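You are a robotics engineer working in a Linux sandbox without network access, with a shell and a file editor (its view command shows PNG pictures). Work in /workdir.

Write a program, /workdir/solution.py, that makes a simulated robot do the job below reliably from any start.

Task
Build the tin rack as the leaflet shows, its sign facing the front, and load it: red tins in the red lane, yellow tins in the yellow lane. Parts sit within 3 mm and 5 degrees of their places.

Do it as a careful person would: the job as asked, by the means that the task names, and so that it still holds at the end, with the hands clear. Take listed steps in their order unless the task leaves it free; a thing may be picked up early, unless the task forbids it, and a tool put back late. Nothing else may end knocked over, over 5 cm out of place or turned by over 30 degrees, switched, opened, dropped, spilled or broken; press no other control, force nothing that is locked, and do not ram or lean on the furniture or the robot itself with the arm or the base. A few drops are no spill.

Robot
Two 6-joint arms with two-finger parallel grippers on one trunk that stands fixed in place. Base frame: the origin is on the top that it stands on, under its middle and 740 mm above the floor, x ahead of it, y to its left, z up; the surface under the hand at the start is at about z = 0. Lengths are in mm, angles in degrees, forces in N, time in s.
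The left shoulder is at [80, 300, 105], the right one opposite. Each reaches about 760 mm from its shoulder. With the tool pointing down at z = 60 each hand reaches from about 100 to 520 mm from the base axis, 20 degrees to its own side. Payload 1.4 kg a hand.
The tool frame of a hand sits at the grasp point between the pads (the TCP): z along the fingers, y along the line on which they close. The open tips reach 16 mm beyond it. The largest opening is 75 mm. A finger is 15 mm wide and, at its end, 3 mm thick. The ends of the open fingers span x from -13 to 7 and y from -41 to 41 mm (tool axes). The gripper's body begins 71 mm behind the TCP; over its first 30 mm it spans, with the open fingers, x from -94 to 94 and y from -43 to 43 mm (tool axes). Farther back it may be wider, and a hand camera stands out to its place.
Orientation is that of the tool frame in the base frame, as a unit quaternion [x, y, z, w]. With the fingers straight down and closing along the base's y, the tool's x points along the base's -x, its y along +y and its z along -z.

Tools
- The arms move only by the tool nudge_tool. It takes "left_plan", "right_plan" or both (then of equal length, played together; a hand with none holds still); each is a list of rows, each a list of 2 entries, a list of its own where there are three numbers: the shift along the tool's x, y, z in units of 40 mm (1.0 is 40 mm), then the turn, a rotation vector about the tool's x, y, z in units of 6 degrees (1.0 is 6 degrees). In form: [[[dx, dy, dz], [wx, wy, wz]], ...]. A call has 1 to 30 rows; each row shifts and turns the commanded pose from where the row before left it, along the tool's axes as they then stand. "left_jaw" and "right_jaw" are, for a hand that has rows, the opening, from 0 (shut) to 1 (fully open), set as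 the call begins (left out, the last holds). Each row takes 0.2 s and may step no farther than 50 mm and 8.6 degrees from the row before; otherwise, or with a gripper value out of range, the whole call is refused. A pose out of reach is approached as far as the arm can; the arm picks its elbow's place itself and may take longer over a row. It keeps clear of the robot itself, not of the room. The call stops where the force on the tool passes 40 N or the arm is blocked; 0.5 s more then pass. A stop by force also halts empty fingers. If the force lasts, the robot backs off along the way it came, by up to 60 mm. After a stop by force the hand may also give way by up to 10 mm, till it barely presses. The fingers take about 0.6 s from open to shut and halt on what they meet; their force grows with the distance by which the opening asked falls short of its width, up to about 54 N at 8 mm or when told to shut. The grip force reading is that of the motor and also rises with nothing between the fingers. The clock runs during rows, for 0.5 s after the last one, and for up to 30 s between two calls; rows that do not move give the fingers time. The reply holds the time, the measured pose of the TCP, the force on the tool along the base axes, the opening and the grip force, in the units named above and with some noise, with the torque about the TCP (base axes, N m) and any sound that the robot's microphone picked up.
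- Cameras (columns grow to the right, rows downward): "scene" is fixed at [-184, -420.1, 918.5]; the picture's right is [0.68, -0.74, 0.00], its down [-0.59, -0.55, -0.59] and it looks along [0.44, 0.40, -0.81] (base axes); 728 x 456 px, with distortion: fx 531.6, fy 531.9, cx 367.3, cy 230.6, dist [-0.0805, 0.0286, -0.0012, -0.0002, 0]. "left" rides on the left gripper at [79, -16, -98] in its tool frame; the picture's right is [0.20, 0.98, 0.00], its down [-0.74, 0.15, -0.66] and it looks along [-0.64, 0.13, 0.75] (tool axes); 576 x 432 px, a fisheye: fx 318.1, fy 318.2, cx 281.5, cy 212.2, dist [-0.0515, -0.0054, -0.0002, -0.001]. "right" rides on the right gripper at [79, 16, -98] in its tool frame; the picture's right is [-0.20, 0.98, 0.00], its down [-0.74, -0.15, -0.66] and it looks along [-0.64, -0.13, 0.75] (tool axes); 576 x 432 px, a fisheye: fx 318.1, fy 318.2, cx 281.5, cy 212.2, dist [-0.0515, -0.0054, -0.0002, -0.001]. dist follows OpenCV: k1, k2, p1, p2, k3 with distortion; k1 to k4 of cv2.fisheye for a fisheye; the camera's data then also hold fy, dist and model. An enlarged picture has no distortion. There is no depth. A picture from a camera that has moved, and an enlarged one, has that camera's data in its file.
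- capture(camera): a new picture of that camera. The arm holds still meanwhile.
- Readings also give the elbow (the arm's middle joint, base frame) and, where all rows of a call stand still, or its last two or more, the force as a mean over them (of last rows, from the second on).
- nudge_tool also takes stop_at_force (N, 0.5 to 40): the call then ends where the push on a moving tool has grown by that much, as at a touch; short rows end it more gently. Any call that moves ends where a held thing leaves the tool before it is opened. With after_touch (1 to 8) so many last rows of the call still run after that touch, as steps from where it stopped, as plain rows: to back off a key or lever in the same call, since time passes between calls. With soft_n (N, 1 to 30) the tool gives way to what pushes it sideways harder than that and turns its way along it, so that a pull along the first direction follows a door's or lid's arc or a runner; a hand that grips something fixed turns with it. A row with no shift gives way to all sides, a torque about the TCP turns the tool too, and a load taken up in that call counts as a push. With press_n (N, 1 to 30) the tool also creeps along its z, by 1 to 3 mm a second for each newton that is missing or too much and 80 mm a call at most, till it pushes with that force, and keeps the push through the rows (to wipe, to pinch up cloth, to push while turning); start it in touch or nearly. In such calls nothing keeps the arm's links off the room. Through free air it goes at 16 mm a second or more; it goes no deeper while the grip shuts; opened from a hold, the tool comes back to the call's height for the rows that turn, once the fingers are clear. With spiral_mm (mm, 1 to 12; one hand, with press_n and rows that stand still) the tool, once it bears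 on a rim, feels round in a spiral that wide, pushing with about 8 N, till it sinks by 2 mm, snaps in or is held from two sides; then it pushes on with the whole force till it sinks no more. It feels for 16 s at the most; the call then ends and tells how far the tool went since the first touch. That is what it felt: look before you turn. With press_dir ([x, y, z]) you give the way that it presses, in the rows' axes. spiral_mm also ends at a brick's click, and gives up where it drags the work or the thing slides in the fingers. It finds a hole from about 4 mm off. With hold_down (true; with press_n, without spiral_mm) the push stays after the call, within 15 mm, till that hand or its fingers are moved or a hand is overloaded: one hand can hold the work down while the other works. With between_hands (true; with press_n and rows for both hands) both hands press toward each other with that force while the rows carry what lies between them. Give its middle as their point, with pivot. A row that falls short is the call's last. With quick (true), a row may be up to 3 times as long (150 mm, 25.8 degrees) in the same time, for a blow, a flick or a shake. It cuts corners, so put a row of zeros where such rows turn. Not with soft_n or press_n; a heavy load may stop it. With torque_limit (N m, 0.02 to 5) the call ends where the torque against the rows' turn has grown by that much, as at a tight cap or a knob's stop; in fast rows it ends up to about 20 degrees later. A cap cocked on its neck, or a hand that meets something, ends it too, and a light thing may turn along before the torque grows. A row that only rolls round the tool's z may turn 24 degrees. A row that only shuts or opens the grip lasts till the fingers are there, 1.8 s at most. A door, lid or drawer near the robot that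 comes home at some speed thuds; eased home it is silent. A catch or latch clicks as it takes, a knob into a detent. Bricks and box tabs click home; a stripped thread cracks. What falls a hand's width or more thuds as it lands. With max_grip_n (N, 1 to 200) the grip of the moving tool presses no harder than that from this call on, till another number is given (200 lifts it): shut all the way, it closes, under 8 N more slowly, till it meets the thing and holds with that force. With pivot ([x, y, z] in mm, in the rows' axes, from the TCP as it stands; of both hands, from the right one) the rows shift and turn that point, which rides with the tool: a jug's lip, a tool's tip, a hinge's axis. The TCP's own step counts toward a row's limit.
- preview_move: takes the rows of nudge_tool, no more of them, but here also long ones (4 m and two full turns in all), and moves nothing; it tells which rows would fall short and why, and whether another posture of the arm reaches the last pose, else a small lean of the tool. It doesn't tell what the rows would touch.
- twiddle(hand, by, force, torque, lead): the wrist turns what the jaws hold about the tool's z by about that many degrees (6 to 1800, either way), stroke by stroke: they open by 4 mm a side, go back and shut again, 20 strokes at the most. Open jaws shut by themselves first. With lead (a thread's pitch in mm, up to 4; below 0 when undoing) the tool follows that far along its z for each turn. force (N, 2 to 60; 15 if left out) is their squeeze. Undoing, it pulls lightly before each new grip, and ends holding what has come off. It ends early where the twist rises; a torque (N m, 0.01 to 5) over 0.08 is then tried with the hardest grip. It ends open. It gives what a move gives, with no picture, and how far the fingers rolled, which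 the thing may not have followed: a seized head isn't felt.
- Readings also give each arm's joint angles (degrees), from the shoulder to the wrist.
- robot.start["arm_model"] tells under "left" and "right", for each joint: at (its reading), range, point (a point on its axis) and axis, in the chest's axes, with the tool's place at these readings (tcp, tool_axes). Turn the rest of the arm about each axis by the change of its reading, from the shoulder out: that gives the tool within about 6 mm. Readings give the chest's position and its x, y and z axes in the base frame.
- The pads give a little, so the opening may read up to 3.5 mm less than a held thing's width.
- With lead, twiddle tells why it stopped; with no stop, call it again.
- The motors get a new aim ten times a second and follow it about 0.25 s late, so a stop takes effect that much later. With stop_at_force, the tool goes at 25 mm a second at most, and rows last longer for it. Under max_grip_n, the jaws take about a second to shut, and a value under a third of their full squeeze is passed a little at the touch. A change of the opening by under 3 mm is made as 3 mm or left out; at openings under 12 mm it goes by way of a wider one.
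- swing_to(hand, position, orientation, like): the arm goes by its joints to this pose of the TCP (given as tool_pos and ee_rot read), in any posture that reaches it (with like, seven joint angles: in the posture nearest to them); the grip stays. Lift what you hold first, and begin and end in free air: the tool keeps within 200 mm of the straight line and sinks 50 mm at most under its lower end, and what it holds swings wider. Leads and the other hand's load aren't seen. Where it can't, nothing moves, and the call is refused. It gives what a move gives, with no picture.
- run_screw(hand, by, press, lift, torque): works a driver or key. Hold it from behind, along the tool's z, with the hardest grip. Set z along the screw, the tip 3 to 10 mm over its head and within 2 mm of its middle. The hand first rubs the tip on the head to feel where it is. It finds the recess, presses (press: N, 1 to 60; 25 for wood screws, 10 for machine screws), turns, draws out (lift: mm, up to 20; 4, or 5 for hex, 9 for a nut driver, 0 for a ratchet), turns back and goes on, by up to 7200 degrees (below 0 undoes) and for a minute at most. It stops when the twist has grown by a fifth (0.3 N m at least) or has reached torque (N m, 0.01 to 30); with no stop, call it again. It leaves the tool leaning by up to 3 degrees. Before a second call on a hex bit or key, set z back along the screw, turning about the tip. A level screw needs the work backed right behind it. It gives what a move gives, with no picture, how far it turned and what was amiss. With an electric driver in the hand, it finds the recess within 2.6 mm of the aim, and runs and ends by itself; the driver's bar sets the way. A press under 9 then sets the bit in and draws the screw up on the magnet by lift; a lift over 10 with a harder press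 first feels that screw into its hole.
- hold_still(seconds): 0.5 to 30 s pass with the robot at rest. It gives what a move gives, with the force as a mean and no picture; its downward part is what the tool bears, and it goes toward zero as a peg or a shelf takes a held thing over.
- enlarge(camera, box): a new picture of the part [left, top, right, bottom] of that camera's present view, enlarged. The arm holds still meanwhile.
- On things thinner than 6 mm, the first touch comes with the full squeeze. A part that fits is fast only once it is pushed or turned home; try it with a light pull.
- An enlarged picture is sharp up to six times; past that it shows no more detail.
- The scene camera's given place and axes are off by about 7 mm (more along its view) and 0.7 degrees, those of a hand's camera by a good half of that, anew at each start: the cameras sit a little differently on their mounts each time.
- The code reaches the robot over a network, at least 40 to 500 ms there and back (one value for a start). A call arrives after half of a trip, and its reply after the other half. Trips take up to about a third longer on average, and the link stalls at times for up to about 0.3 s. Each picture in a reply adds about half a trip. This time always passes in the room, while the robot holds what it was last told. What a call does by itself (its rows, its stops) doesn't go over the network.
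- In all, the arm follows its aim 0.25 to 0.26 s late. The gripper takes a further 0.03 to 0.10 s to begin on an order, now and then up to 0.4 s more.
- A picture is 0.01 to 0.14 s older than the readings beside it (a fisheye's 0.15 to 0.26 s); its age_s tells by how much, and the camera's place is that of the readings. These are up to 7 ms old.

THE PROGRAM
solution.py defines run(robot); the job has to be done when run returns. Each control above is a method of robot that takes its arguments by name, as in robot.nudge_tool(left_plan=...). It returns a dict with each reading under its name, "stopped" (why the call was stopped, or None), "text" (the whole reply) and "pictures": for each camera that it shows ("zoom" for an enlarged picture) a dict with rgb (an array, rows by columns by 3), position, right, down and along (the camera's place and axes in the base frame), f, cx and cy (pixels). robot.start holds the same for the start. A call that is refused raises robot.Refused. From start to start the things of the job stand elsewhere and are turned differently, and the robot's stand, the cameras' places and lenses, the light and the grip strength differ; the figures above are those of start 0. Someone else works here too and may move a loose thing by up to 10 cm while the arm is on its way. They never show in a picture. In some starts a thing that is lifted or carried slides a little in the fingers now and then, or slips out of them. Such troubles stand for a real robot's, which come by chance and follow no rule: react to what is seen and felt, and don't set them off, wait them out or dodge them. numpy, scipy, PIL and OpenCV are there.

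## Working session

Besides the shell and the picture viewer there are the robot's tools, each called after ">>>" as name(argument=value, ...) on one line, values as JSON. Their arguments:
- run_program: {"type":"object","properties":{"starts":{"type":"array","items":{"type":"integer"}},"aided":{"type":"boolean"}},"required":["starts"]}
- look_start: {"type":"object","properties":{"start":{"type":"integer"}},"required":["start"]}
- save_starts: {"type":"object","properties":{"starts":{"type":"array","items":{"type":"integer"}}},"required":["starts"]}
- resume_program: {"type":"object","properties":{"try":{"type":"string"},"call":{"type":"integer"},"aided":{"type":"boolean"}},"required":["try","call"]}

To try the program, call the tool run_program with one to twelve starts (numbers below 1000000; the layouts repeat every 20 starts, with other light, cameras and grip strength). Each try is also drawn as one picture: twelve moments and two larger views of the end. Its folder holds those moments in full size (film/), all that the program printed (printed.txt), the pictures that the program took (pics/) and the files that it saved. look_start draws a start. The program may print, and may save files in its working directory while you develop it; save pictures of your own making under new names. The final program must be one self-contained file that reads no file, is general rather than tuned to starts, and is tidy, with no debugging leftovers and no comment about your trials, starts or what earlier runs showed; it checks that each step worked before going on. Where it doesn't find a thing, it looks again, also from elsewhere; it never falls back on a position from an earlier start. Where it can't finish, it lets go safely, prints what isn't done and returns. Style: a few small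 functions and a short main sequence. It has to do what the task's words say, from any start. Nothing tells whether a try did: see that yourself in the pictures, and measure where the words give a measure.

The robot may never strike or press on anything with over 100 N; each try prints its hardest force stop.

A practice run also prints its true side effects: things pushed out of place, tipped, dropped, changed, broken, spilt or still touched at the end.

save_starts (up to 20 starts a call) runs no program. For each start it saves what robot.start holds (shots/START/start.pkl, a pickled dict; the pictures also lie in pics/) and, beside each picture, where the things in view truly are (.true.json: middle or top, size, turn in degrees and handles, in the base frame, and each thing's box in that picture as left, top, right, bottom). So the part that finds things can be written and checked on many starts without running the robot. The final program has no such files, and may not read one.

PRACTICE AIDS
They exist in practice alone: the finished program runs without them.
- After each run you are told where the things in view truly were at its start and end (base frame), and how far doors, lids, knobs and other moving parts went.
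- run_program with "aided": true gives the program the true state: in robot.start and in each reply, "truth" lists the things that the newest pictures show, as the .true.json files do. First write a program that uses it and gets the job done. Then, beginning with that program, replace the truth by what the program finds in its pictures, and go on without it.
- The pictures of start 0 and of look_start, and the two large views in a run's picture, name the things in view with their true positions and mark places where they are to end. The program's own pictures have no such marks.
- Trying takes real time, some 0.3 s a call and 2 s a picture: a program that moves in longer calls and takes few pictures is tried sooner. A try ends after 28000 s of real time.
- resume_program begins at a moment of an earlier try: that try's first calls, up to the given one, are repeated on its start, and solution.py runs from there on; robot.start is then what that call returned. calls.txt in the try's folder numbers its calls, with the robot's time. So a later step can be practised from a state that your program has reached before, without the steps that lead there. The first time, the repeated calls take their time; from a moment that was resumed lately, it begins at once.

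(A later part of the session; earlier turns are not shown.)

```bash
cd /workdir && cat src/h_grip.py
```

```text
# ---------------------------------------------------------------- taking and placing

Handling = namedtuple("Handling", "offsets tips twins slack dip bite")
UPRIGHT = [np.eye(4)]
LEANING = [shift(z=17) @ turn(X, lean) @ shift(z=abs(lean) / 4 - 17) for lean in (0, -8, 8, -16, 16)]
ROLLED = [turn(Z, yaw) @ turn(X, roll) for yaw in (0, 180) for roll in range(-30, 31, 10)]
HANDLING = {WALL: Handling((5, -10, 20), 25, UPRIGHT, 4, 4, 6), RAMP: Handling((12, 25, 0), 8.5, LEANING, 3, 0, 5),
            BAR: Handling((-36, -26, -16, 16, 26, 36), 15, TWO_WAYS, 5, 0, 8),
            SIGN: Handling((-36, -26, -16, 16, 26, 36), 15, UPRIGHT, 4, 5, 6),
            **{tin: Handling((0, -6, 6, -12, 12), -17, ROLLED, 14, 12, 8) for tin in TINS.values()}}
SLID = (5, 0, 10, 0, 4, 0), (10, 0, 15, 0, 20, 0)
PECKS = [(0, 0)] + [(1.5 * size * x, 1.2 * size * y) for size in (1, 2) for x, y in ((1, 1), (-1, -1), (1, -1), (-1, 1))]
STRIDE = 4
Seat = namedtuple("Seat", "pose cost depth end", defaults=(0, 1))
Grip = namedtuple("Grip", "ease arm twin tool seat")


def ease_of(obstacles, T, points, rise):
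    """From 0 (just possible) to 1, how well the tool can be at T, rise from there and move along its fingers."""
    room = lambda U: room_of(obstacles.arm.joints(U))
    free = (min(room(T), room(shift(z=rise) @ T), room(T @ shift(z=-55)) + 15) - 3) / 8
    return free if free < 0 else min(free, (min(obstacles.gap(T @ shift(z=-back), points) for back in (0, 20, 45)) - 0.5) / 4, 1)


def best_seat(obstacles, part, tool, seats):
    """How easy the easiest of the seats is with the tool at this pose on the part, and that seat."""
    points, base = hand_shape(part.shape.thickness + 4.5).rim, part.world.base.pose()
    return max(((ease_of(obstacles, base @ seat.pose @ tool, points, seat.depth + 7) - seat.cost, seat)
                for seat in seats), key=first)


def grips(arm, part, seats):
    """Merits and grips that suit both where the part is and one of its seats. After a mishap they vary a little."""
    how, points = HANDLING[part.shape], hand_shape(part.shape.thickness + 18).rim
    here, there = Obstacles(arm, [arm.other]), Obstacles(arm, [arm.other, part])
    rng, variety = np.random.default_rng(arm.world.troubles), 0.07 * min(arm.world.troubles, 3)
    for x, tilt, side in product(how.offsets, range(-50, 51, 5), (0, 180)):
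        height = how.tips + 16 * np.cos(np.radians(tilt)) + (how.tips > 0) * 7 * abs(np.sin(np.radians(tilt)))
        tool = shift(x, 0, height) @ turn(Z, side) @ DOWN @ turn(Y, tilt)
        ease, twin = max(((ease_of(here, part.pose() @ twin @ tool, points, 12) - abs(twin[1, 2]) * (2 if part.shape is RAMP else 0.5), twin)
                          for twin in how.twins), key=first)
        if ease > -0.5:
            other, seat = best_seat(there, part, tool, seats)
            cost = abs(tilt) / 100 + abs(x - max(how.offsets[0], 0)) / 100 + (part.shape in (BAR, SIGN)) * inv(tool)[0, 3] / 300
            cost += variety * rng.random()
            yield min(ease, other) + 0.2 * (ease + other) - cost, Grip(min(ease, other), arm, twin, tool, seat)


def choose_grip(arm, part, seats):
    """The best grip of this arm or, where that is poor, of the other one."""
    options = list(grips(arm, part, seats))
    if not options or max(options, key=first)[1].ease < 0.2:
        options += [(merit - 0.2, grip) for merit, grip in grips(arm.other, part, seats)]
    grip = max(options, key=first, default=(0, None))[1]
    if grip is None or grip.ease < -0.5:
        raise Mishap(f"there is no way to grip the {part.shape.name}")
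    log("grip", part.shape.name, round(grip.ease, 2), grip.tool[:3, 3], grip.tool[:3, 2], grip.twin[1, :3], vector_of(grip.seat.pose), grip.arm.side)
    return grip


def held_grip(part, seats):
    """The grip that a hand has on the part now, with the seat that suits it best."""
    arm, tool = part.parent, inv(part.pose()) @ part.parent.pose()
    ease, seat = best_seat(Obstacles(arm, [arm.other]), part, tool, seats)
    return Grip(ease + seat.cost, arm, np.eye(4), tool, seat)


def check_grip(arm, part):
    """The fingers' opening tells whether the part is still between them."""
    if abs(arm.opening + 1 - part.shape.thickness) > 2.6 or arm.opening < 0.8:
        if part.parent is arm:
            part.put(part.pose(), (3, 3, 8, 3, 3, 3))
        part.known = False
        arm.jaw(min(part.shape.thickness + 22, 73))
        raise Mishap(f"the {part.shape.name} is not between the fingers")


def release(arm, opening):
    arm.jaw(opening)
    arm.line(arm.pose() @ shift(z=-55))


def pick(part, grip, lift=50):
    """Take the part, looking on the way in that it is still there, and lift it clear."""
    world, arm = part.world, grip.arm
    goal = lambda back: part.pose() @ grip.twin @ grip.tool @ shift(z=-back)
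    travel(arm, arm.nearest(goal(60)), opening=min(part.shape.thickness + 22, 73))
    in_rails = part.parent is world.kit
    part.doubt((4 if part.shape.round else 1.5, 1.5, 0.5, 0, 0, 0.5))
    for back, least in ((22, 0.6), (0, 0.5)):
        picture, sure = arm.snap(), 0.8 - 0.1 * min(world.troubles, 2)
        if not (world.see(part, picture, least=least, doubts=[] if in_rails else [NUDGED]) or world.see(part, picture, sure=sure)):
            part.known = False
            raise Mishap(f"the {part.shape.name} is not where it was")
        arm.line(goal(back), 12)
    arm.jaw(0)
    check_grip(arm, part)
    start, off = arm.pose(), vector_of(inv(goal(0)) @ arm.pose()) * (1, 0, 1, 0, 1, 0)
    if in_rails:
        arm.line(shift(z=22) @ start, 12, touching=True)
        log("rise", (arm.pose() - start)[:3, 3])
        if arm.pose()[2, 3] < start[2, 3] + 12:
            arm.line(start, 12, touching=True)
            release(arm, part.shape.thickness + 16)
            world.kit.doubt(ON_TABLE)
            part.known = False
            raise Mishap(f"the {part.shape.name} sticks in its rails")
    part.origin = start, part.pose(), part.parent
    part.put(arm.pose() @ inv(grip.tool @ pose_of(off)), (2, 0.6, 2, 0.7, 1.5, 0.7), arm)
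    arm.line(shift(z=lift) @ start, 12)
    check_grip(arm, part)


def blur_of(lens, camera, shape, T, solids):
    """How unsure, in mm, a picture from that camera pose would leave a shape at T."""
    M = inv(camera) @ T
    edges = seen_edges(lens, shape, M, [(inv(camera) @ U, planes, margin) for U, planes, margin in solids if planes is not shape.solids[0]])
    J = edge_motion(lens, M, edges)[3] * np.linalg.norm(M[:3, 3]) / 300 if len(edges) else np.zeros((0, 6))
    return np.sqrt(np.trace(inv(J.T @ J + 0.1 * np.eye(6))))


def watch(part, grip):
    """Bring the free hand out of the way, to where its camera will best see the rack and the part over its seat."""
    world, arm, eye, base = part.world, grip.arm, grip.arm.other, part.world.base.pose()
    T, tool = shift(z=grip.seat.depth / 2) @ base @ grip.seat.pose, grip.tool
    if part.shape.round:
        return make_way(eye, T[:3, 3], part.pose()[:3, 3])
    hand = hand_shape(part.shape.thickness)
    solids = [(other.pose(), planes, 0.0) for other in world.parts if other.known and other is not part for planes in other.shape.solids]
    solids += [(T @ tool, planes, 1.5) for planes in hand.solids]
    working = limbs(arm.side, joints_for(arm.side, T @ tool)[0])
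    solids += [(np.eye(4), planes, 0.0) for planes in working]
    ends = [np.vstack([apply(shift(z=z) @ U @ tool, hand.rim) for z in (0, 70)]) for U in (T, part.pose() @ grip.twin)]
    busy, berth = [hull(np.vstack(ends))] + [hull(points) for points in ends] + working, 60 + 20 * min(world.troubles, 3)

    def cost(q):
        pose = tool_at(eye.side, q + eye.errors())
        gaps = [(apply(pose, eye.shape.rim) @ planes[:, :3].T + planes[:, 3]).max(1).min() for planes in busy]
        if min(gaps[1:]) < berth:
            return 99 + berth - min(gaps[1:])
        fingers = [(pose, planes, 1.5) for planes in hand_shape(75).solids]
        blur = sum(blur_of(eye.lens, pose @ eye.mount, shape, U, solids + fingers) for shape, U in ((part.shape, T), (BASE, base)))
        stale = world.troubles > 0 and np.linalg.norm((pose @ eye.mount - eye.camera())[:3, 3]) < 80
        return np.log(blur) + max(0, 100 - gaps[0]) / 40 + 0.5 * stale

    point = apply(base, (0, 0, 45))
    options = [(cost(eye.q) - 0.15, eye.q)]
    for good, distance, aside in ((0.9, 390, 10), (1.7, 420, 28), (2, 480, 28)):
        if min(options, key=first)[0] > good:
            views = list(vantages(eye, point, distance, own_bearing(eye, point), 45, 55, 40, aside))
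            options += [(cost(q) + extra / 10, q) for extra, q in views[::len(views) // 70 + 1]]
    best = min(options, key=first)
    log("watch", round(np.exp(best[0]), 2), best[1])
    if best[1] is not eye.q:
        travel(eye, best[1], opening=75)


def built(world, *shapes):
    return [part for part in world.base.contents if part.shape in shapes]


def overlook(eye, part, own=False):
    """A picture of the rack and a part, by the hand that handles it or the watching one. It tells where the rack is."""
    world, base = eye.world, eye.world.base
    picture = eye.snap(None if own else np.vstack([apply(thing.pose(), thing.shape.rim) for thing in (base, part)]))
    marks = built(world, WALL, BAR) if part.shape.round else built(world, WALL) if part.shape is BAR else []
    seen = [world.see(base, picture, least=0.75) if own else world.see(base, picture, doubts=((3, 3, 0, 0, 0, 2),))]
    seen += [world.see(mark, picture, least=0.7, sure=0.85) for mark in marks]
    if not any(seen) and own == part.shape.round:
        base.known = False
        raise Mishap("the rack is not where it was")
    return picture


def behold(arm, part, doubts):
    """Measure a part against the rack: a tin by the arm's own camera, other parts by both arms' cameras."""
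    eyes = (arm,) if part.shape.round else (arm.other, arm)
    return arm.world.see(part, *[overlook(eye, part, eye is arm) for eye in eyes], doubts=doubts)


def check_held(arm, part):
    check_grip(arm, part)
    part.doubt((1, 0, 1, 0, 0.7, 0))
    if not behold(arm, part, SLID):
        raise Mishap(f"the {part.shape.name} in the hand can't be made out")


def target(part, seat):
    """The seat's pose in the robot's frame; that of a bar or a tin is moved over as far as the walls lean."""
    base = part.world.base.pose()
    tops = [apply(inv(base) @ wall.pose(), (seat.pose[1, 3] - WALL_Y, 0, LOW))[0] for wall in built(part.world, WALL)]
    lean = np.mean(tops) if part.shape is BAR else np.median(tops) if part.shape.round else 0
    return base @ shift(lean) @ seat.pose


def misfit(part, T):
    """How far any point of the part is from where it would be at the pose T: across, and upward."""
    off = apply(part.pose(), part.shape.rim) - apply(T, part.shape.rim)
    return np.linalg.norm(off[:, :2], axis=1).max(), off[:, 2].max()


def way_down(arm, part, seat, offset=(0, 0), clearance=6):
    """Joint readings that take the held part from over its seat to a little below it.

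    One corner dips in first and is pushed to its end of the seat; then the part is levelled.
    """
    how, rim, T = HANDLING[part.shape], part.shape.rim, target(part, seat) @ shift(*offset)
    corner = shift(*T[:3, 3]) @ turn(Z, heading(T)) @ shift(*rim[np.argmax(rim @ (seat.end, 0, -10))] * (1, 0, 1))
    tool, inside = inv(corner) @ T @ inv(part.pose()) @ arm.pose(), max(seat.depth - how.bite, 0)
    dip = seat.end * how.dip * (seat.depth > 0)
    push = 5.5 * np.sign(dip)
    stages = np.array([(-push, seat.depth + clearance, dip), (-push, inside, dip), (push, inside, dip), (push, inside, 0), (0, inside, 0), (0, -1.5, 0)])
    way = [stages[0]]
    for stage in stages[1:]:
        way += list(np.linspace(way[-1], stage, STRIDE * int(abs(stage - way[-1]).max() / 14.4 + 0.99) + 1)[1:])
    return [arm.nearest(corner @ shift(along, 0, height) @ turn(Y, tilt) @ tool) for along, height, tilt in way]


def line_up(arm, part, seat, offset):
    """Hover with the part just over its seat till the cameras agree. Gives the way down from there."""
    way = way_down(arm, part, seat, offset)
    for _ in range(3):
        arm.hover(way[0])
        check_held(arm, part)
        better = way_down(arm, part, seat, offset)
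        change = arm.apart(arm.q, better[0])
        log("change", round(change, 2))
        if change < 0.9 and arm.apart(way[0], better[0]) < 1.2:
            return way
        way = better
        if change < 3:
            break
    arm.hover(way[0])
    return way


def lower(arm, way, trail=2.0):
    """Go down by stages, urging the shoulder on where it trails. Stop where the load is caught."""
    free = arm.upthrust
    for i in range(1, len(way), STRIDE):
        stage, urge = way[i:i + STRIDE], np.zeros(6)
        arm.swing(stage, touching=True)
        while arm.above(stage[-1]) > trail:
            log("lag", round(arm.above(stage[-1]), 1), round(arm.above(arm.aim), 1), round(arm.upthrust - free, 1))
            if arm.above(arm.aim) > 11 or arm.upthrust > free + 6:
                return
            urge[1] += 0.35
            arm.swing([stage[-1] + urge], touching=True)


def let_go(arm, part):
    part.put(part.pose(), (1.5, 1.5, 1.5, 1, 1, 0.7), None if part.shape is BASE else arm.world.base)
    release(arm, part.shape.thickness + (4.5 if part.shape.round else 10))


def put_back(arm):
    """Lower the load onto the place that it was taken from, and let go."""
    part, (tool, T, parent) = arm.load, arm.load.origin
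    sunk = max(0, apply(T, part.shape.rim)[:, 2].min() - apply(tool, arm.load_points())[:, 2].min())
    way = [arm.nearest(shift(z=height) @ tool) for height in np.arange(50 + sunk, -3, -2.5)]
    travel(arm, way[0], 35)
    arm.hover(way[0])
    lower(arm, way)
    part.put(T, (5, 2, 1, 1, 1, 2), parent)
    part.known = False
    arm.jaw(part.shape.thickness + 3)
    release(arm, part.shape.thickness + 12)


def insert(arm, part, seat):
    """Try the seat, each time a little to another side, till the part is seen to be in."""
    slack = HANDLING[part.shape].slack
    for offset in PECKS:
        if held_grip(part, [seat]).ease < -0.8:
            raise Mishap(f"the {part.shape.name} has turned in the fingers")
        for wall in built(arm.world, WALL):
            wall.doubt((0, 0, 0, 0.4, 0, 0))
        way = line_up(arm, part, seat, offset)
        log("entry", offset, vector_of(inv(shift(z=seat.depth) @ target(part, seat)) @ part.pose()), "lean", (inv(arm.world.base.pose() @ seat.pose) @ target(part, seat))[0, 3].round(1))
        lower(arm, way, max(2, slack / 2))
        log("felt", vector_of(inv(target(part, seat)) @ part.pose()), round(misfit(part, target(part, seat))[1], 1))
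        arm.world.base.doubt((0.5, 0.5, 0, 0, 0, 0.2))
        if misfit(part, target(part, seat))[1] < slack + 2:
            check_held(arm, part)
            log("seen", vector_of(inv(target(part, seat)) @ part.pose()), round(misfit(part, target(part, seat))[1], 1))
            if misfit(part, target(part, seat))[1] < slack:
                return
    raise Mishap(f"the {part.shape.name} doesn't go in")


def place(arm, part, seat):
    """Carry the held part to its seat, put it in and let go."""
    seat = max((seat._replace(end=end) for end in (1, -1)), key=lambda seat: room_of(way_down(arm, part, seat, clearance=25)[0]))
    travel(arm, way_down(arm, part, seat, clearance=25)[0], 35)
    check_held(arm, part)
    if seat.depth:
        insert(arm, part, seat)
    else:
        arm.swing(way_down(arm, part, seat)[:-STRIDE], touching=True)
    let_go(arm, part)
```

```bash
cd /workdir && cat src/i_job.py && cat devrun.py
```

```text
# ---------------------------------------------------------------- the job

ALONG = turn(Z, 90)
Step = namedtuple("Step", "arm part home seats")


def snug_step(arm, part, home, depth, rests=()):
    return Step(arm, part, home, [Seat(home, 0, depth)] + list(rests))


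def tin_step(arm, tin, x, k):
    """Tin number k of a lane is let go a little uphill of where it will come to rest."""
    on_ramp = lambda y: shift(x, y, TOP - 5 + (RAMP_LOW + RAMP_HIGH) / 2 + SLOPE * (y - RAMP_Y) + TIN_R * np.hypot(1, SLOPE))
    y = WALL_Y - NOTCH + 3 + TIN_R + k * 2 * TIN_R / np.hypot(1, SLOPE)
    releases = product([6.5], (0, 5, 10, 15, 20), [16]) if k == 2 else product((14, 22, 32), (0, 10), [1])
    depth = lambda y: TOP - 8 + np.interp(y - WALL_Y, (-66, 74), (LOW, HIGH)) + TIN_R - on_ramp(y)[2, 3]
    seats = [Seat(shift(z=high) @ on_ramp(y + spare) @ turn(X, roll), spare / 150, depth(y + spare) - high)
             for spare, roll, high in releases]
    return Step(arm, tin, on_ramp(y), seats)


def leaflet(world, ramps, walls, bars, sign, reds, yellows):
    """The steps in the leaflet's order, with the parts' places in the base's frame."""
    left, right = world.arms
    rests = [Seat(shift(60, 0, TOP) @ turn(Z, yaw), 0.6 if 45 <= yaw <= 90 else 0.85)
             for yaw in (50, 65, 120, 135, -50, -65, -120, -135, 30, 150, -30, -150)]
    steps = [snug_step(right, ramp, shift(x, RAMP_Y, TOP - 5) @ ALONG, 5, rests) for ramp, x in zip(ramps, (-40, 40))]
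    steps += [snug_step(left, wall, shift(x, WALL_Y, TOP - 8) @ ALONG, 8) for wall, x in zip(walls, (-PITCH, 0, PITCH))]
    steps += [snug_step(left, bar, shift(0, WALL_Y + y, TOP - 8 + top - 28), 28) for bar, y, top in zip(bars[::-1], (NOTCH, -NOTCH), (HIGH, LOW))]
    steps += [snug_step(left, sign, shift(0, SIGN_Y, TOP - 8), 8)]
    return steps + [tin_step(right, tin, x, k) for tins, x in ((reds, -40), (yellows, 40))
                    for k, tin in enumerate(sorted(tins, key=lambda tin: -tin.pose()[0, 3]))]


def turning_way(base, yaw, z, arm, tool):
    """The room to spare, and the poses by which the base is carried at a height, turned by yaw and set down."""
    start, obstacles = base.pose(), Obstacles(arm, [base, arm.other], floor=-99)
    here, homes = start[:2, 3], corners(range(285, 335, 15), start[1, 3] + np.arange(-100, 101, 5), [0])[:, :2]
    at = lambda place, height, share: shift(*place, height) @ turn(Z, heading(start) + share * yaw)

    def room(way, enough=7):
        reach = min(room_of(arm.joints(T @ tool)) for T in way) - 4
        return min(2 * reach, min(obstacles.gap(T, BASE.rim) for T in way) - 7, enough) if reach > 0 else reach - 99

    def way_over(spot):
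        way = [at(place, z, 0) for place in np.linspace(here, spot, 6)] + [at(spot, z, share) for share in np.linspace(0, 1, 13)]
        return way + [at(place, z, 1) for place in np.linspace(spot, home, 6)]

    home = max(homes, key=lambda place: room([at(place, 0, 1)], 25) - abs(place[0] - 300) / 8 - abs(place[1] - 50) / 50)
    spot = max(product(range(200, 310, 20), home[1] + np.arange(-70, 71, 10)), key=lambda place: room(way_over(place)[::3], 25))
    way = way_over(spot) + [at(home, height, 1) for height in np.linspace(z, -2, 5)]
    return room(way) - (z - 26) / 12, way, arm, tool


def turn_base(base):
    """Take the bare base by its middle rib and turn it, by a quarter or so at most, till its front is nearer the robot."""
    wanted, options = wrap(-90 - heading(base.pose())), []
    tools = [shift(z=TOP + 10) @ turn(Z, side) @ DOWN for side in (90, -90)]
    for yaw in (wanted, 0.87 * wanted) if abs(wanted) < 110 else (wanted / 2, wanted / 2 - 180 * np.sign(wanted)):
        if not options or max(options, key=first)[0] < -1.5:
            options += [turning_way(base, yaw, z, arm, tool) for z, arm, tool in product((26, 38, 55, 75), base.world.arms, tools)]
    room, way, arm, tool = max(options, key=first)
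    log("turn", round(room, 1), round(heading(way[-1])), way[8][:3, 3], way[-1][:3, 3], arm.side)
    if room < -7:
        raise Mishap("there is no room to turn the base")
    make_way(arm.other, base.pose()[:3, 3], way[8][:3, 3])
    pick(base, Grip(1, arm, np.eye(4), tool, None), way[0][2, 3] - base.pose()[2, 3])
    path = [arm.nearest(T @ inv(base.pose()) @ arm.pose()) for T in way[:1] * 4 + way]
    for i in range(0, len(path), 5):
        arm.swing(path[i:i + 5], touching=i + 5 >= len(path))
        log("base", vector_of(base.pose()), arm.sag)
    check_grip(arm, base)
    let_go(arm, base)
    base.put(way[-1] @ shift(z=2), ON_TABLE)
    base.known = False


def askew(base):
    return abs(wrap(heading(base.pose()) + 90)) > 22 or apply(base.pose(), BASE.rim)[:, 2].max() > TOP + 5.5


def guess_landing(step):
    """A part that was lost just over its seat, or over the place it came from, has most likely dropped in there."""
    part, base = step.part, step.part.world.base
    if part.origin and not part.parent:
        for T, parent in (part.origin[1:], (base.pose() @ step.home, base)):
            if misfit(part, T)[0] < 20:
                part.put(T, (4, 1, 1, 1, 1, 1), parent)


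def at_home(step):
    across, up = misfit(step.part, step.part.world.base.pose() @ step.home)
    log("home?", step.part.known, vector_of(inv(step.part.world.base.pose() @ step.home) @ step.part.pose()), round(across, 1), round(up, 1))
    loose = step.part.shape.round
    return step.part.parent is step.part.world.base and across < (12 if loose else 6) and up < (5 if loose else 2.7)


def look_over(world, parts, swing=0):
    """Measure some parts of the rack with both cameras."""
    base = world.base
    for arm in world.arms:
        look_at(arm, apply(base.pose(), (0, 0, 45)), 380, swing * np.sign(SHOULDER[arm.side][1]), 45)
    pictures = [arm.snap(np.vstack([apply(part.pose(), part.shape.rim) for part in [base] + base.contents])) for arm in world.arms]
    world.see(base, *pictures, doubts=[(3, 3, 0, 0, 0, 2)])
    for part in parts:
        part.doubt((0.5, 1, 3, 2, 1.5, 0.5))
    return all([world.see(part, *pictures, least=0.7, doubts=[NUDGED]) for part in parts])


def second_look(step):
    """Before a part that seems to sit wrong is touched again, measure it afresh from other sides."""
    part, base = step.part, step.part.world.base
    part.put(base.pose() @ step.home, (2, 0.3, 0.3, 0.3, 0.3, 0.3), base)
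    part.known = False
    part.known = look_over(part.world, [part])
    log("NOTE second look", part.known)


def bring(step):
    """Take the step's part, unless a hand has it already, put it down and see where it has come to rest."""
    part, world = step.part, step.part.world
    if part.parent in world.arms:
        grip = held_grip(part, step.seats)
        if grip.ease < -0.8 or world.troubles % 4 == 3:
            return put_back(grip.arm)
        watch(part, grip)
    else:
        if part.shape is RAMP:
            tell_ends(step.arm, part)
        worthwhile = [seat for seat in step.seats if seat.depth or misfit(part, world.base.pose() @ seat.pose)[0] > 30]
        grip = choose_grip(step.arm, part, worthwhile)
        watch(part, grip)
        pick(part, grip)
    arm = grip.arm
    place(arm, part, grip.seat)
    if part.shape.round:
        part.put(world.base.pose() @ step.home, (1.5, 2, 1, 0.01, 1, 1), world.base)
    if grip.seat.depth:
        part.known = behold(arm, part, [NUDGED])
        if not (part.shape.round or part.known and at_home(step)):
            second_look(step)
    else:
        part.put(world.base.pose() @ grip.seat.pose, (2, 2, 0.3, 0.2, 0.2, 1), world.base)


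def back_off(world):
    """Note any load that is lost, and raise any hand that is close to something."""
    for arm in world.arms:
        if arm.load:
            with suppress(Mishap):
                check_grip(arm, arm.load)
        obstacles = Obstacles(arm)
        rise = 0 if world.base.known else 115 - apply(arm.pose(), obstacles.points)[:, 2].min()
        if rise > 0 or obstacles.gap(arm.pose()) < 12:
            arm.line(shift(z=max(rise, 30)) @ arm.pose())


def untangle(world):
    """Take empty hands to their own sides."""
    for arm in world.arms * 2:
        if not arm.load:
            with suppress(Mishap):
                make_way(arm)


def advance(step):
    """Do the next thing that the step needs. True once its part is seen in its place."""
    part, base = step.part, step.part.world.base
    if base.parent:
        put_back(base.parent)
    elif not base.known:
        find_again(base)
    elif askew(base) and not base.contents:
        turn_base(base)
    elif not part.known:
        guess_landing(step)
        find_again(part)
    elif at_home(step):
        return True
    else:
        bring(step)
    return False


def do(step):
    """Work on a step till its part is seen in its place, starting over after each mishap."""
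    world, troubled = step.part.world, None
    world.troubles = 0
    for _ in range(16):
        try:
            if troubled:
                back_off(world)
            if troubled and world.troubles % 2 == 0:
                untangle(world)
            if advance(step):
                return
            troubled = None
        except (Mishap, world.robot.Refused) as mishap:
            log("MISHAP", mishap); trouble(step, mishap)
            world.troubles, troubled = world.troubles + 1, mishap
    raise Mishap(troubled or f"the {step.part.shape.name} doesn't stay in its place")


def press(step):
    """Press a bar down with shut fingers, over the wall where it stands highest."""
    arm, bar = step.arm, step.part
    rise = lambda x: apply(inv(bar.world.base.pose() @ step.home) @ bar.pose(), (x, 0, 0))[2] - abs(x) / 40
    top = bar.pose() @ shift(max((-PITCH, 0, PITCH), key=rise), 0, 36)
    make_way(arm.other, top[:3, 3])
    obstacles = Obstacles(arm, [bar])
    tools = [(abs(tilt), top @ turn(Z, yaw) @ DOWN @ turn(Y, tilt) @ shift(z=-16)) for yaw, tilt in product(range(0, 360, 45), range(-30, 31, 10))]
    tool = inv(bar.pose()) @ max(tools, key=lambda option: ease_of(obstacles, option[1], hand_shape(0).rim, 20) - option[0] / 100)[1]
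    way = lambda: [arm.nearest(shift(z=height) @ bar.pose() @ tool) for height in np.arange(15, -26, -2.5)]
    travel(arm, way()[0], opening=0)
    bar.world.see(bar, arm.snap())
    arm.line(shift(z=15) @ bar.pose() @ tool)
    lower(arm, way())
    log("pressed", vector_of(inv(bar.pose() @ tool) @ arm.pose()))
    arm.line(shift(z=40) @ arm.pose())
    bar.put(bar.world.base.pose() @ step.home, (0.5, 1, 3, 2, 1.5, 0.5), bar.world.base)


def secure(steps):
    """Loading may lever a wall up, and a bar with it. Check the bars, and press them home if need be."""
    world = steps[0].part.world
    for swing in (0, 25, -25, 10, -10):
        with suppress(Mishap):
            if look_over(world, built(world, BAR), swing):
                high = [step for step in steps if step.part.shape is BAR and not at_home(step)]
                if not high:
                    return
                press(high[-1])
    raise Mishap("the cross bars are not seen to sit right")


def withdraw(world):
    """Put back whatever is still held and take the hands clear."""
    for arm in world.arms * 2:
        with suppress(Mishap, world.robot.Refused):
            back_off(world)
            if arm.load:
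                put_back(arm)
            travel(arm, arm.park)


def run(robot):
    world, undone = World(robot), ["everything"]
    try:
        steps = leaflet(world, *survey(world))
        undone = [step.part.shape.name for step in steps] + ["the last check"]
        for step in steps:
            do(step)
            undone.pop(0)
        secure(steps)
        print("The rack is built and loaded.")
    except (Mishap, robot.Refused) as mishap:
        print(f"Stopped because {mishap}. Not done: {', '.join(undone)}.")
    withdraw(world)
# ---- development helpers (never in the final file)
import pickle, time
np.set_printoptions(precision=2,suppress=True,linewidth=170)
LOG=open('log.txt','w')
def log(*a): print(*a,file=LOG,flush=True)
def truth_pose(t):
    n=t['name']; c=np.array(t['centre'],float); yaw=t['yaw']; z0=t['foot_top_z'][0]
    if n=='tin rack base': return BASE, shift(c[0],c[1],z0)@turn(Z,yaw)
    if n=='lane wall': return WALL, shift(c[0],c[1],z0)@turn(Z,yaw+90)
    if n=='cross bar': return BAR, shift(c[0],c[1],z0)@turn(Z,yaw)
    if n=='rack sign': return SIGN, shift(c[0],c[1],z0)@turn(Z,yaw)
    if n=='lane ramp': return RAMP, shift(c[0],c[1],c[2]-16)@turn(Z,yaw+90)
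    if n=='tomato paste tin': return TINS['red'], shift(*c)@turn(Z,yaw)
    if n=='chilli paste tin': return TINS['yellow'], shift(*c)@turn(Z,yaw)
    return None,None
_n=[0,None,None,0]
_measure=World.measure
_init=Picture.__init__
def _pinit(self,data,eye):
    _init(self,data,eye); self.data=data
Picture.__init__=_pinit
def _m(self,thing,picture):
    eye=picture.eye; guess,cov=self.expect(eye,thing); bl=self.blockers(eye,thing)
    t0=time.process_time()
    f=_measure(self,thing,picture)
    if _n[1] is not picture:
        _n[0]+=1; _n[1]=picture; _n[3]=0
        im=cv2.resize(picture.data['rgb'][...,::-1],None,fx=1.5,fy=1.5,interpolation=cv2.INTER_CUBIC)
        _n[2]=(255*(im/255.)**0.7).astype(np.uint8)
    e=seen_edges(picture,thing.shape,f.pose,bl)
    for u,v in picture.project(apply(f.pose,e[:,:3])):
        cv2.circle(_n[2],(int((u+0.5)*24-8),int((v+0.5)*24-8)),9,(0,255,0) if f.share>=0.6 else (0,0,255),-1,cv2.LINE_AA,4)
    cv2.imwrite(f'o{_n[0]:03d}.jpg',_n[2],[1,88])
    pickle.dump(dict(pic=picture.data,name=thing.shape.name,guess=guess,cov=cov,blockers=bl,pose=f.pose,opening=eye.opening),open(f'm{_n[0]:03d}_{_n[3]}.pkl','wb')); _n[3]+=1
    log(f'  o{_n[0]:03d} {eye.side[0]} {thing.shape.name:10s} {f.share:.2f}/{f.support:.2f}/{f.count} d',vector_of(inv(guess)@f.pose),'s',np.sqrt(np.diag(cov)),f'{time.process_time()-t0:.1f}s')
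    return f
World.measure=_m
class Spy:
    def __init__(s,robot): s.r=robot; s.n=0; s.spent={}; s.t0=time.time(); s.start=robot.start; s.Refused=robot.Refused
    def __getattr__(s,name):
        f=getattr(s.r,name)
        def call(**k):
            t0=time.time(); r=f(**k); s.n+=1; s.spent[name]=s.spent.get(name,0)+time.time()-t0
            if 'time' in r and name not in('capture','enlarge'): s.last=r
            if 'truth' in r: s.truth=r['truth']
            if name not in('capture','enlarge','preview_move'):
                side='left' if 'left_plan' in k else 'right'
                o={a:(np.round(b,1).tolist() if not isinstance(b,str) else b) for a,b in k.items() if 'plan' not in a}
                extra=' '.join(l for l in r['text'].split('\n') if l.split(':')[0] not in s.start and 'mean force' not in l and 'joints allow' not in l)
                log(f"#{s.n} {r['time']:.0f}s {side[0]} {len(k.get(side+'_plan',[]))} {o or ''} p",np.array(r[side+'_tool_pos']).round(1),'f',np.array(r.get(side+'_mean force',r[side+'_wrist_force'])).round(),'q',np.array(r[side+'_joint angles'])[[0,1,3,4,5,6]].round().astype(int),'g',r[side+'_finger_gap'],r['stopped'] or '',extra[:300])
            return r
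        return call

# ---- checkpoints
import copyreg, os, glob, io
def _shape_named(n,o): return hand_shape(o) if n=='hand' else globals()[n]if n in globals() else TINS[n]
class _P(pickle.Pickler):
    def persistent_id(s,o):
        if isinstance(o,Spy): return ('robot',0)
        if isinstance(o,Shape):
            for n,v in list(globals().items())+list(TINS.items()):
                if v is o: return (n,0)
            return ('hand',75)
def checkpoint(tag,world,state):
    with open(f'ck_{tag}_{world.robot.n}.pkl','wb') as f: _P(f).dump((world,state))
    log('== checkpoint',tag,'call',world.robot.n,'real',round(time.time()-world.robot.t0),{k[:4]:round(v) for k,v in world.robot.spent.items()})
def restore(path,robot):
    class U(pickle.Unpickler):
        def persistent_load(s,k): return robot if k[0]=='robot' else _shape_named(*k)
        def find_class(s,m,n): return globals()[n] if n in('World','Arm','Part','Picture','Step','Seat') else super().find_class(m,n)
    world,state=U(open(path,'rb')).load()
    for a in world.arms: a.shape=hand_shape(round(a.opening*2)/2)
    return world,state
import sys as _sys, types as _types
_mod=_types.ModuleType('devsol'); _sys.modules['devsol']=_mod
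for _c in (World,Arm,Part,Picture): _c.__module__='devsol'; setattr(_mod,_c.__name__,_c)
_st={}
def trouble(step,mishap):
    _st['n']+=1; _st['all']+=1; print('  step',_st['k'],'call',_st['world'].robot.n,mishap)
    checkpoint(f"{_st['k']}m{_st['n']}",_st['world'],(_st['found'],_st['k']))
    if _st['n']>=_st['cfg'].get('mishaps',9): raise KeyboardInterrupt
def run(robot):
    robot=Spy(robot)
    cfg=eval(open('/workdir/cfg.txt').read())
    if cfg.get('resume'):
        path=glob.glob('/workdir/runs/%s*/ck_%s_*.pkl'%cfg['resume'])[0]
        world,(found,k0)=restore(path,robot); world.__dict__.setdefault('leaflet',[450,world.base.pose()[1,3]]); robot.n=int(path.split('_')[-1][:-4])
        if 'm' in str(cfg['resume'][1]):
            real=advance
            def once(step): globals()['advance']=real; raise Mishap('resumed')
            globals()['advance']=once
    else:
        world=World(robot); found=survey(world); k0=0
        for p in world.parts: log(p.shape.name,vector_of(p.pose()))
    steps=leaflet(world,*found); _st.update(world=world,found=found,cfg=cfg,all=0)
    try:
        for k,step in enumerate(steps):
            if k0<=k<cfg.get('until',99) and k not in cfg.get('skip',()):
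                _st.update(k=k,n=0); checkpoint(k,world,(found,k))
                try: do(step)
                except KeyboardInterrupt:
                    back_off(world)
                    if any(a.load for a in world.arms) or _st['all']>=14 or not world.base.known: raise
                    print('SKIPPED step',k)
    except (KeyboardInterrupt,Mishap) as e: print('STOPPED at step',k,e); return
    checkpoint(min(cfg.get('until',99),len(steps)),world,(found,cfg.get('until',99)))
    if 'until' not in cfg:
        try: secure(steps)
        except Mishap as e: print('SECURE',e)
        withdraw(world)
    print('done, real',round(time.time()-robot.t0))
```

```bash
cd /workdir && cat src/a_geom.py src/e_arm.py src/f_plan.py
```

```text
from collections import namedtuple
from contextlib import suppress
from functools import lru_cache, partial
from itertools import islice, permutations, product

import cv2
import numpy as np
from scipy.linalg import block_diag, eigh
from scipy.sparse.csgraph import dijkstra
from scipy.spatial import ConvexHull
from scipy.spatial.distance import cdist
from scipy.spatial.transform import Rotation as Rot

X, Y, Z = np.eye(3)


def shift(x=0.0, y=0.0, z=0.0):
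    T = np.eye(4)
    T[:3, 3] = x, y, z
    return T


def turn(axis, degrees):
    T = np.eye(4)
    T[:3, :3] = cv2.Rodrigues(np.radians(degrees) * np.asarray(axis, float))[0]
    return T


def pose_of(v):
    """Pose from [x, y, z in mm, rotation vector in degrees]."""
    return shift(*v[:3]) @ turn(v[3:6], 1.0)


def vector_of(T):
    return np.r_[T[:3, 3], Rot.from_matrix(T[:3, :3]).as_rotvec(degrees=True)]


def inv(T):
    return np.linalg.inv(T)


def apply(T, points):
    return np.asarray(points, float) @ T[:3, :3].T + T[:3, 3]


def heading(T):
    return np.degrees(np.arctan2(T[1, 0], T[0, 0]))


def wrap(degrees):
    return (degrees + 180.0) % 360.0 - 180.0


def first(option):
    return option[0]


def blend(A, B, s):
    """The pose a share s of the way from A to B."""
    return A @ pose_of(s * vector_of(inv(A) @ B))


DOWN = turn(Y, 180)
SHOULDER = {"left": np.array([60.0, 300.0, 105.0]), "right": np.array([60.0, -300.0, 105.0])}
SHOULDER_OUT, UPPER_ARM, FOREARM, FOREARM_BEND, WRIST = 20.0, 264.05, 252.2, 13.75, 74.0
HAND = np.array([44.0, 0.0, 166.3])
LIMITS = np.array([[-140, 140], [-88, 118], [28, 175], [-88, 88], [-88, 88], [-118, 118]], float)


def links(side, q):
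    """The frames after each joint; the last is the tool's."""
    steps = [shift(*SHOULDER[side]) @ turn(Z, q[0]),
             shift(x=SHOULDER_OUT) @ turn(Y, q[1]),
             shift(z=UPPER_ARM) @ turn(Y, q[2] - FOREARM_BEND),
             shift(z=FOREARM) @ turn(Y, q[3] + FOREARM_BEND - 180),
             shift(z=-WRIST) @ turn(X, q[4]),
             turn(Z, q[5]) @ DOWN @ shift(*HAND)]
    for i in range(1, 6):
        steps[i] = steps[i - 1] @ steps[i]
    return steps


def tool_at(side, q):
    return links(side, q)[-1]


def joints_for(side, T):
    """Joint angles that give the tool pose T, and the degrees left to the nearest limit."""
    w = apply(T, -HAND) - SHOULDER[side]
    yaw = np.degrees(np.arctan2(w[1], w[0]))
    M = turn(Z, -yaw) @ T @ DOWN
    pitch, roll = np.arctan2(M[0, 2], M[2, 2]), np.arcsin(np.clip(-M[1, 2], -1, 1))
    spin = np.arctan2(M[1, 0], M[1, 1])
    r = np.hypot(w[0], w[1]) + WRIST * np.sin(pitch) - SHOULDER_OUT
    h = w[2] + WRIST * np.cos(pitch)
    c = (r * r + h * h - UPPER_ARM ** 2 - FOREARM ** 2) / (2 * UPPER_ARM * FOREARM)
    bend = np.arccos(np.clip(c, -1, 1))
    lean = np.arctan2(r, h) - np.arctan2(FOREARM * np.sin(bend), UPPER_ARM + FOREARM * np.cos(bend))
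    lean, bend, pitch, roll, spin = np.degrees([lean, bend, pitch, roll, spin])
    q = np.array([yaw, lean, bend + FOREARM_BEND, pitch + 180 - lean - bend - FOREARM_BEND, roll, spin])
    return q, room_of(q)


def room_of(q):
    return min((q - LIMITS[:, 0]).min(), (LIMITS[:, 1] - q).min())


# ---------------------------------------------------------------- moving an arm

class Mishap(Exception):
    """A step did not go as planned."""


class Arm:
    """An arm with its gripper and camera. Poses are true ones: the joints' errors are allowed for."""
    known = True

    def __init__(self, world, side):
        self.world, self.side, self.q = world, side, None
        self.offset = world.unknowns([1.5, 1.5, 1.5, 1.5, 1.5, 3.5])
        self.play = world.unknowns(PLAY)
        self.mount_error = world.unknowns([2.5, 2.5, 4.5, 0.3, 0.3, 0.3])
        self.note(world.robot.start)
        self.park = self.aim = self.sent = self.q
        self.sag, self.friction, self.way = np.zeros((3, 6))
        self.lens = Picture(world.robot.start["pictures"][side], self)
        self.mount = inv(tool_at(side, self.q)) @ self.lens.pose

    @property
    def other(self):
        return next(arm for arm in self.world.arms if arm is not self)

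    @property
    def load(self):
        return next((part for part in self.world.parts if part.parent is self), None)

    def load_points(self):
        """Points on what the hand holds, in the tool's frame."""
        return apply(inv(self.pose()) @ self.load.pose(), self.load.shape.rim) if self.load else np.zeros((0, 3))

    def note(self, reply):
        T = shift(*reply[self.side + "_tool_pos"])
        T[:3, :3] = Rot.from_quat(reply[self.side + "_ee_rot"]).as_matrix()
        self.moved_to(T)
        self.opening, self.upthrust = reply[self.side + "_finger_gap"], reply[self.side + "_wrist_force"][2]
        self.shape = hand_shape(round(self.opening * 2) / 2)

    def moved_to(self, reading):
        q = joints_for(self.side, reading)[0]
        if self.q is not None:
            travel = np.maximum(abs(q - self.q) - 0.1, 0)
            keep = np.exp(-travel / 15)
            self.world.forget(self.play, keep, np.hypot(PLAY * np.sqrt(1 - keep ** 2), 0.5 * np.minimum(travel, PLAY)))
        self.q = q

    def chain(self):
        return np.r_[self.offset, self.play]

    def errors(self, x=None):
        x = self.world.x if x is None else x
        return x[self.offset] + x[self.play]

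    def pose(self, x=None):
        return tool_at(self.side, self.q + self.errors(x))

    def camera(self, x=None):
        x = self.world.x if x is None else x
        return self.pose(x) @ self.mount @ pose_of(x[self.mount_error])

    def joints(self, T):
        """The readings at which the tool truly has the pose T."""
        return joints_for(self.side, T)[0] - self.errors()

    def nearest(self, T):
        """The same; but where the wrist can't bend that far the tool leans outward, and out of reach it comes nearer."""
        for _ in range(60):
            q = self.joints(T)
            at, outward = shift(*T[:3, 3]), turn(Z, q[0])
            if q[2] < LIMITS[2, 0] + 2:
                T = shift(*-(0.3 + 0.25 * (LIMITS[2, 0] + 2 - q[2])) * outward[:3, 0]) @ T
            elif q[3] > LIMITS[3, 1] - 2.9:
                T = at @ turn(outward[:3, 1], 0.4 * (LIMITS[3, 1] - 3 - q[3])) @ inv(at) @ T
            else:
                break
        return np.clip(q, LIMITS[:, 0] + 2, LIMITS[:, 1] - 2)

    def rows(self, path):
        """The rows that take the command through a list of joint readings."""
        poses = [tool_at(self.side, q) for q in [self.sent] + path]
        steps = [vector_of(inv(a) @ b) for a, b in zip(poses, poses[1:])]
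        return [[(v[:3] / 40).tolist(), (v[3:] / 6).tolist()] for v in steps]

    def allowance(self, q):
        """What the command needs beyond the readings q, for the joints' sag and for the weight of the base."""
        if not self.load or self.load.shape is not BASE:
            return self.sag
        return self.sag + GIVE * [(tool_at(self.side, q + step) - tool_at(self.side, q))[2, 3] for step in np.eye(6)]

    def follow(self, route, opening=None, touching=False):
        """Move by the joints through a list of readings, with the joints' sag and friction made up for."""
        jaw, commands = {} if opening is None else {self.side + "_jaw": opening / 75}, []
        for q in route:
            self.way, self.aim = np.where(abs(q - self.aim) > 0.03, np.sign(q - self.aim), self.way), q
            commands.append(np.clip(q + self.allowance(q) + self.friction * self.way, LIMITS[:, 0] + 1, LIMITS[:, 1] - 1))
        path = self.stations(commands)
        for i in range(0, len(path), 30):
            reply = self.world.robot.nudge_tool(**{self.side + "_plan": self.rows(path[i:i + 30])}, **jaw)
            for arm in self.world.arms:
                arm.note(reply)
            self.sent = path[i:i + 30][-1]
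            if reply["stopped"] or abs(self.q + self.allowance(self.q) - self.sent).max() > 6:
                log("SYNC", reply["stopped"], self.sent, self.sag, self.q)
                self.aim, self.sent, self.sag = self.q, self.q, np.zeros(6)
                raise Mishap(reply["stopped"] or "the arm fell short of its aim")
        if not touching:
            self.sag = np.clip(self.sag + 0.7 * (self.aim - self.q), -4, 4)

    def feel_friction(self):
        """Turn all joints a little to and fro and see how far they trail."""
        start, lags = self.aim, []
        for way in (1, -1, 1, -1):
            self.follow([start + 1.5 * way * np.array([1, -1, 1, 1, 1, 1])] * 2, touching=True)
            lags.append((self.aim - self.q) * self.way)
        self.friction = np.clip(0.85 * np.mean(lags, 0), 0, 1)
        log("friction", self.friction)

    def stations(self, route):
        path = [self.sent]
        for q in route:
            path += stations(self.side, path[-1], q)
        return path[1:]

    def swing(self, route, **options):
        """The same, with a pause at the end to settle."""
        self.follow(route + route[-1:], **options)

    def line(self, T, step=15.0, **options):
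        """Move the tool straight to the pose T."""
        here = tool_at(self.side, self.aim + self.errors())
        n = int(np.linalg.norm(T[:3, 3] - here[:3, 3]) / step) + 1
        self.swing([self.nearest(blend(here, T, (i + 1) / n)) for i in range(n)], **options)

    def above(self, q):
        """How far the tool is above where it would be at the readings q."""
        return (tool_at(self.side, self.q) - tool_at(self.side, q))[2, 3]

    def apart(self, a, b):
        """How far the load's places lie apart at two joint readings; height counts less."""
        off = apply(tool_at(self.side, a), self.load_points()) - apply(tool_at(self.side, b), self.load_points())
        return np.linalg.norm(off * (1, 1, 0.35), axis=1).max()

    def hover(self, goal):
        """Come down on the readings goal, each joint always from the same side, till the load is in place."""
        away = self.nearest(shift(z=10) @ tool_at(self.side, goal + self.errors())) - goal
        away = np.where(abs(away) > abs(RUN_UP), away, np.where(abs(away) > 0.2, np.copysign(RUN_UP, away), RUN_UP))
        for within in (0.6, 0.8, 1.0, 1.2):
            self.swing([goal + away, goal + away, goal + away / 2, goal])
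            log("hover", round(self.apart(self.q, goal), 2), self.q - goal)
            if self.apart(self.q, goal) < within:
                return

    def jaw(self, opening):
        """Open or shut the fingers with the arm at ease where it is."""
        self.aim, self.way = self.q, np.zeros(6)
        self.follow([self.q] * 3, opening, touching=True)

    def snap(self, points=None):
        """A picture; given points, one enlarged round them."""
        robot = self.world.robot
        if points is None:
            picture = Picture(robot.capture(camera=self.side)["pictures"][self.side], self)
        else:
            size = np.array(self.lens.image.shape[1::-1])
            uv = np.clip(self.lens.project(apply(inv(self.camera()), points)), 0, size)
            half = np.clip(np.ptp(uv, axis=0).max() / 2 + 10, 45, 170)
            middle = np.clip((uv.min(0) + uv.max(0)) / 2, half, size - half)
            picture = Picture(robot.enlarge(camera=self.side, box=np.r_[middle - half, middle + half].tolist())["pictures"]["zoom"], self)
        self.moved_to(picture.pose @ inv(self.mount))
        return picture


PLAY = np.array([0.2, 0.25, 0.25, 0.2, 0.15, 0.2])
GIVE = np.array([0, 0.66, 0.72, 4.2, 4.2, 0])
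RUN_UP = np.array([0.8, -0.8, 0.8, 0.8, -1.3, 1.2])


def stations(side, a, b):
    """Joint readings from a (left out) to b, no more than 36 mm and 7.2 degrees apart at the tool."""
    n = 1
    while True:
        path = [a + (b - a) * i / n for i in range(n + 1)]
        poses = [tool_at(side, q) for q in path]
        moves = np.array([vector_of(inv(p) @ q) for p, q in zip(poses, poses[1:])])
        worst = max(np.linalg.norm(moves[:, :3], axis=1).max() / 36, np.linalg.norm(moves[:, 3:], axis=1).max() / 7.2)
        if worst <= 1:
            return path[1:]
        n = int(n * worst) + 1


# ---------------------------------------------------------------- keeping clear

class Obstacles:
    """All that an arm has to keep clear of, as convex solids in the robot's frame."""

    def __init__(self, arm, ignore=(), floor=0.0):
        world = arm.world
        solids = list(world.surroundings)
        if arm.other not in ignore:
            solids += limbs(arm.other.side, arm.other.q + arm.other.errors()) + [hull(apply(arm.other.pose(), arm.other.shape.rim))]
        for part in world.parts:
            if part.known and part.parent is not arm and part not in ignore:
                to_part = inv(part.pose())
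                solids += [planes @ to_part for planes in part.shape.solids]
        self.arm, self.planes, self.floor = arm, np.vstack(solids), floor
        self.starts = np.cumsum([0] + [len(planes) for planes in solids[:-1]])
        self.points = np.vstack([arm.shape.rim, arm.load_points()])

    def gap(self, T, points=None):
        """The least distance to an obstacle with the tool at T; below 0 inside one."""
        points = apply(T, self.points if points is None else points)
        outside = np.maximum.reduceat(self.planes[:, :3] @ points.T + self.planes[:, 3:], self.starts)
        return min(outside.min(), points[:, 2].min() - self.floor)

    def gap_at(self, q):
        return self.gap(tool_at(self.arm.side, q + self.arm.errors()))


def limbs(side, q):
    """Convex solids round an arm's links and its camera."""
    cube, frames = corners(*[(-38, 38)] * 3), links(side, q)
    joints = [T[:3, 3] for T in frames[1:5]] + [apply(frames[-1], (-HAND[0], 0, -140))]
    return [hull(np.vstack([a + cube, b + cube])) for a, b in zip(joints, joints[1:])] + [hull(apply(frames[-1], CAMERA_BOX))]


def standing_things(leaflet=None):
    """The camera mast, the arms' feet and the leaflet, given by the middle of its foot.

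    Till that is known, a slab covers all the parts too.
    """
    x, y, wide = (440, 60, 330) if leaflet is None else (*leaflet, 240)
    foot = np.vstack([corners((20, 134), (250, 362), (0, 115)), corners((20, 110), (250, 362), [160])])
    solids = [corners((-200, 35), (-60, 60), (0, 900)), foot, foot * (1, -1, 1),
              np.vstack([corners((x, 750), (y - wide, y + wide), [0]), corners((x + 160, 750), (y - wide, y + wide), [280])])]
    if leaflet is None:
        solids.append(corners((100, 700), (-600, 800), (0, 95)))
    return [hull(points) for points in solids]


def routes(arm, goal, clear):
    """Clear ways to the readings goal, the shortest first, through places drawn at random above the direct one."""
    rng, nodes = np.random.default_rng(1), [arm.q, goal]

    @lru_cache(None)
    def passable(i, j):
        return all(map(clear, rng.permutation(np.linspace(nodes[i], nodes[j], int(abs(nodes[j] - nodes[i]).max() / 2.5) + 2))))

    if passable(0, 1):
        yield [goal]
    for size in np.linspace(0.15, 1, 120):
        q = arm.q + (goal - arm.q) * np.clip(rng.uniform(-0.4, 1.4), 0, 1)
        if rng.random() < 0.5:
            q = arm.nearest(shift(*size * rng.normal([0, 0, 100], 45)) @ tool_at(arm.side, q + arm.errors()))
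        else:
            q = np.clip(q + size * rng.normal([0, -35, 20, 0, 0, 0], [6, 12, 22, 18, 8, 5]), LIMITS[:, 0] + 4, LIMITS[:, 1] - 4)
        if clear(q):
            nodes.append(q)
    lengths = cdist(nodes, nodes) + 10
    lengths[0, 1] = 0
    while True:
        before, way = dijkstra(lengths, indices=0, return_predecessors=True)[1], [1]
        while way[0] > 0:
            way.insert(0, before[way[0]])
        if way[0] < 0:
            return
        legs = sorted(zip(way, way[1:]), key=min)
        blocked = next((leg for leg in legs if not passable(*leg)), None)
        if not blocked:
            yield [nodes[i] for i in way[1:]]
        lengths[blocked or (slice(None), way[1])] = 0


def in_reach(arm, route):
    path = arm.stations(route)
    preview = arm.world.robot.preview_move(**{arm.side + "_plan": arm.rows(path[::-(len(path) // 30 + 1)][::-1])})
    if "fall short" in preview["text"]: log("PREVIEW", preview["text"])
    return "fall short" not in preview["text"]


def travel(arm, goal, margin=25.0, **options):
    """Go by the joints to the readings goal, keeping clear by the margin except near both ends."""
    obstacles = Obstacles(arm)
    ends = [(tool_at(arm.side, q)[:3, 3], max(obstacles.gap_at(q), -3) - 2) for q in (arm.q, goal)]

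    def clear(q, share):
        at = tool_at(arm.side, q)[:3, 3]
        return obstacles.gap_at(q) >= min([share * margin] + [gap + share * 0.15 * np.linalg.norm(at - end) for end, gap in ends])

    for share in (1, 0.6, 0.3):
        for route in islice(routes(arm, goal, partial(clear, share=share)), 4):
            if in_reach(arm, route):
                return arm.swing(route, **options)
    raise Mishap("there is no clear way")


def vantages(arm, point, distance, bearing, steep, spread=20.0, margin=30.0, aside=0.0):
    """Costs and joint readings, best first, from which the camera has the point in the free upper half of its picture."""
    rng, obstacles, options = np.random.default_rng(0), Obstacles(arm), []
    for _ in range(2000):
        slant, reach = rng.uniform(5, 65), distance * rng.uniform(0.7, 1.2)
        sight = shift(*point) @ turn(Z, bearing + rng.uniform(-spread, spread)) @ turn(Y, 180 - slant) @ turn(Z, rng.uniform(0, 180))
        T = sight @ shift(z=-reach) @ turn(Y, rng.uniform(-aside, aside)) @ turn(X, -VIEW_ABOVE_AXIS) @ inv(arm.mount)
        q = arm.joints(T)
        if room_of(q) > 6 and np.linalg.norm(T[:2, 3] - SHOULDER[arm.side][:2]) > 190:
            cost = abs(slant - steep) / 30 + 3 * abs(reach / distance - 1) + np.linalg.norm(q - arm.q) / 200 + abs(q[4]) / 100
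            options.append((cost, T, q))
    options.sort(key=lambda option: option[0])
    return ((cost, q) for cost, T, q in options if obstacles.gap(T) > margin)


VIEW_ABOVE_AXIS = 19.0
```

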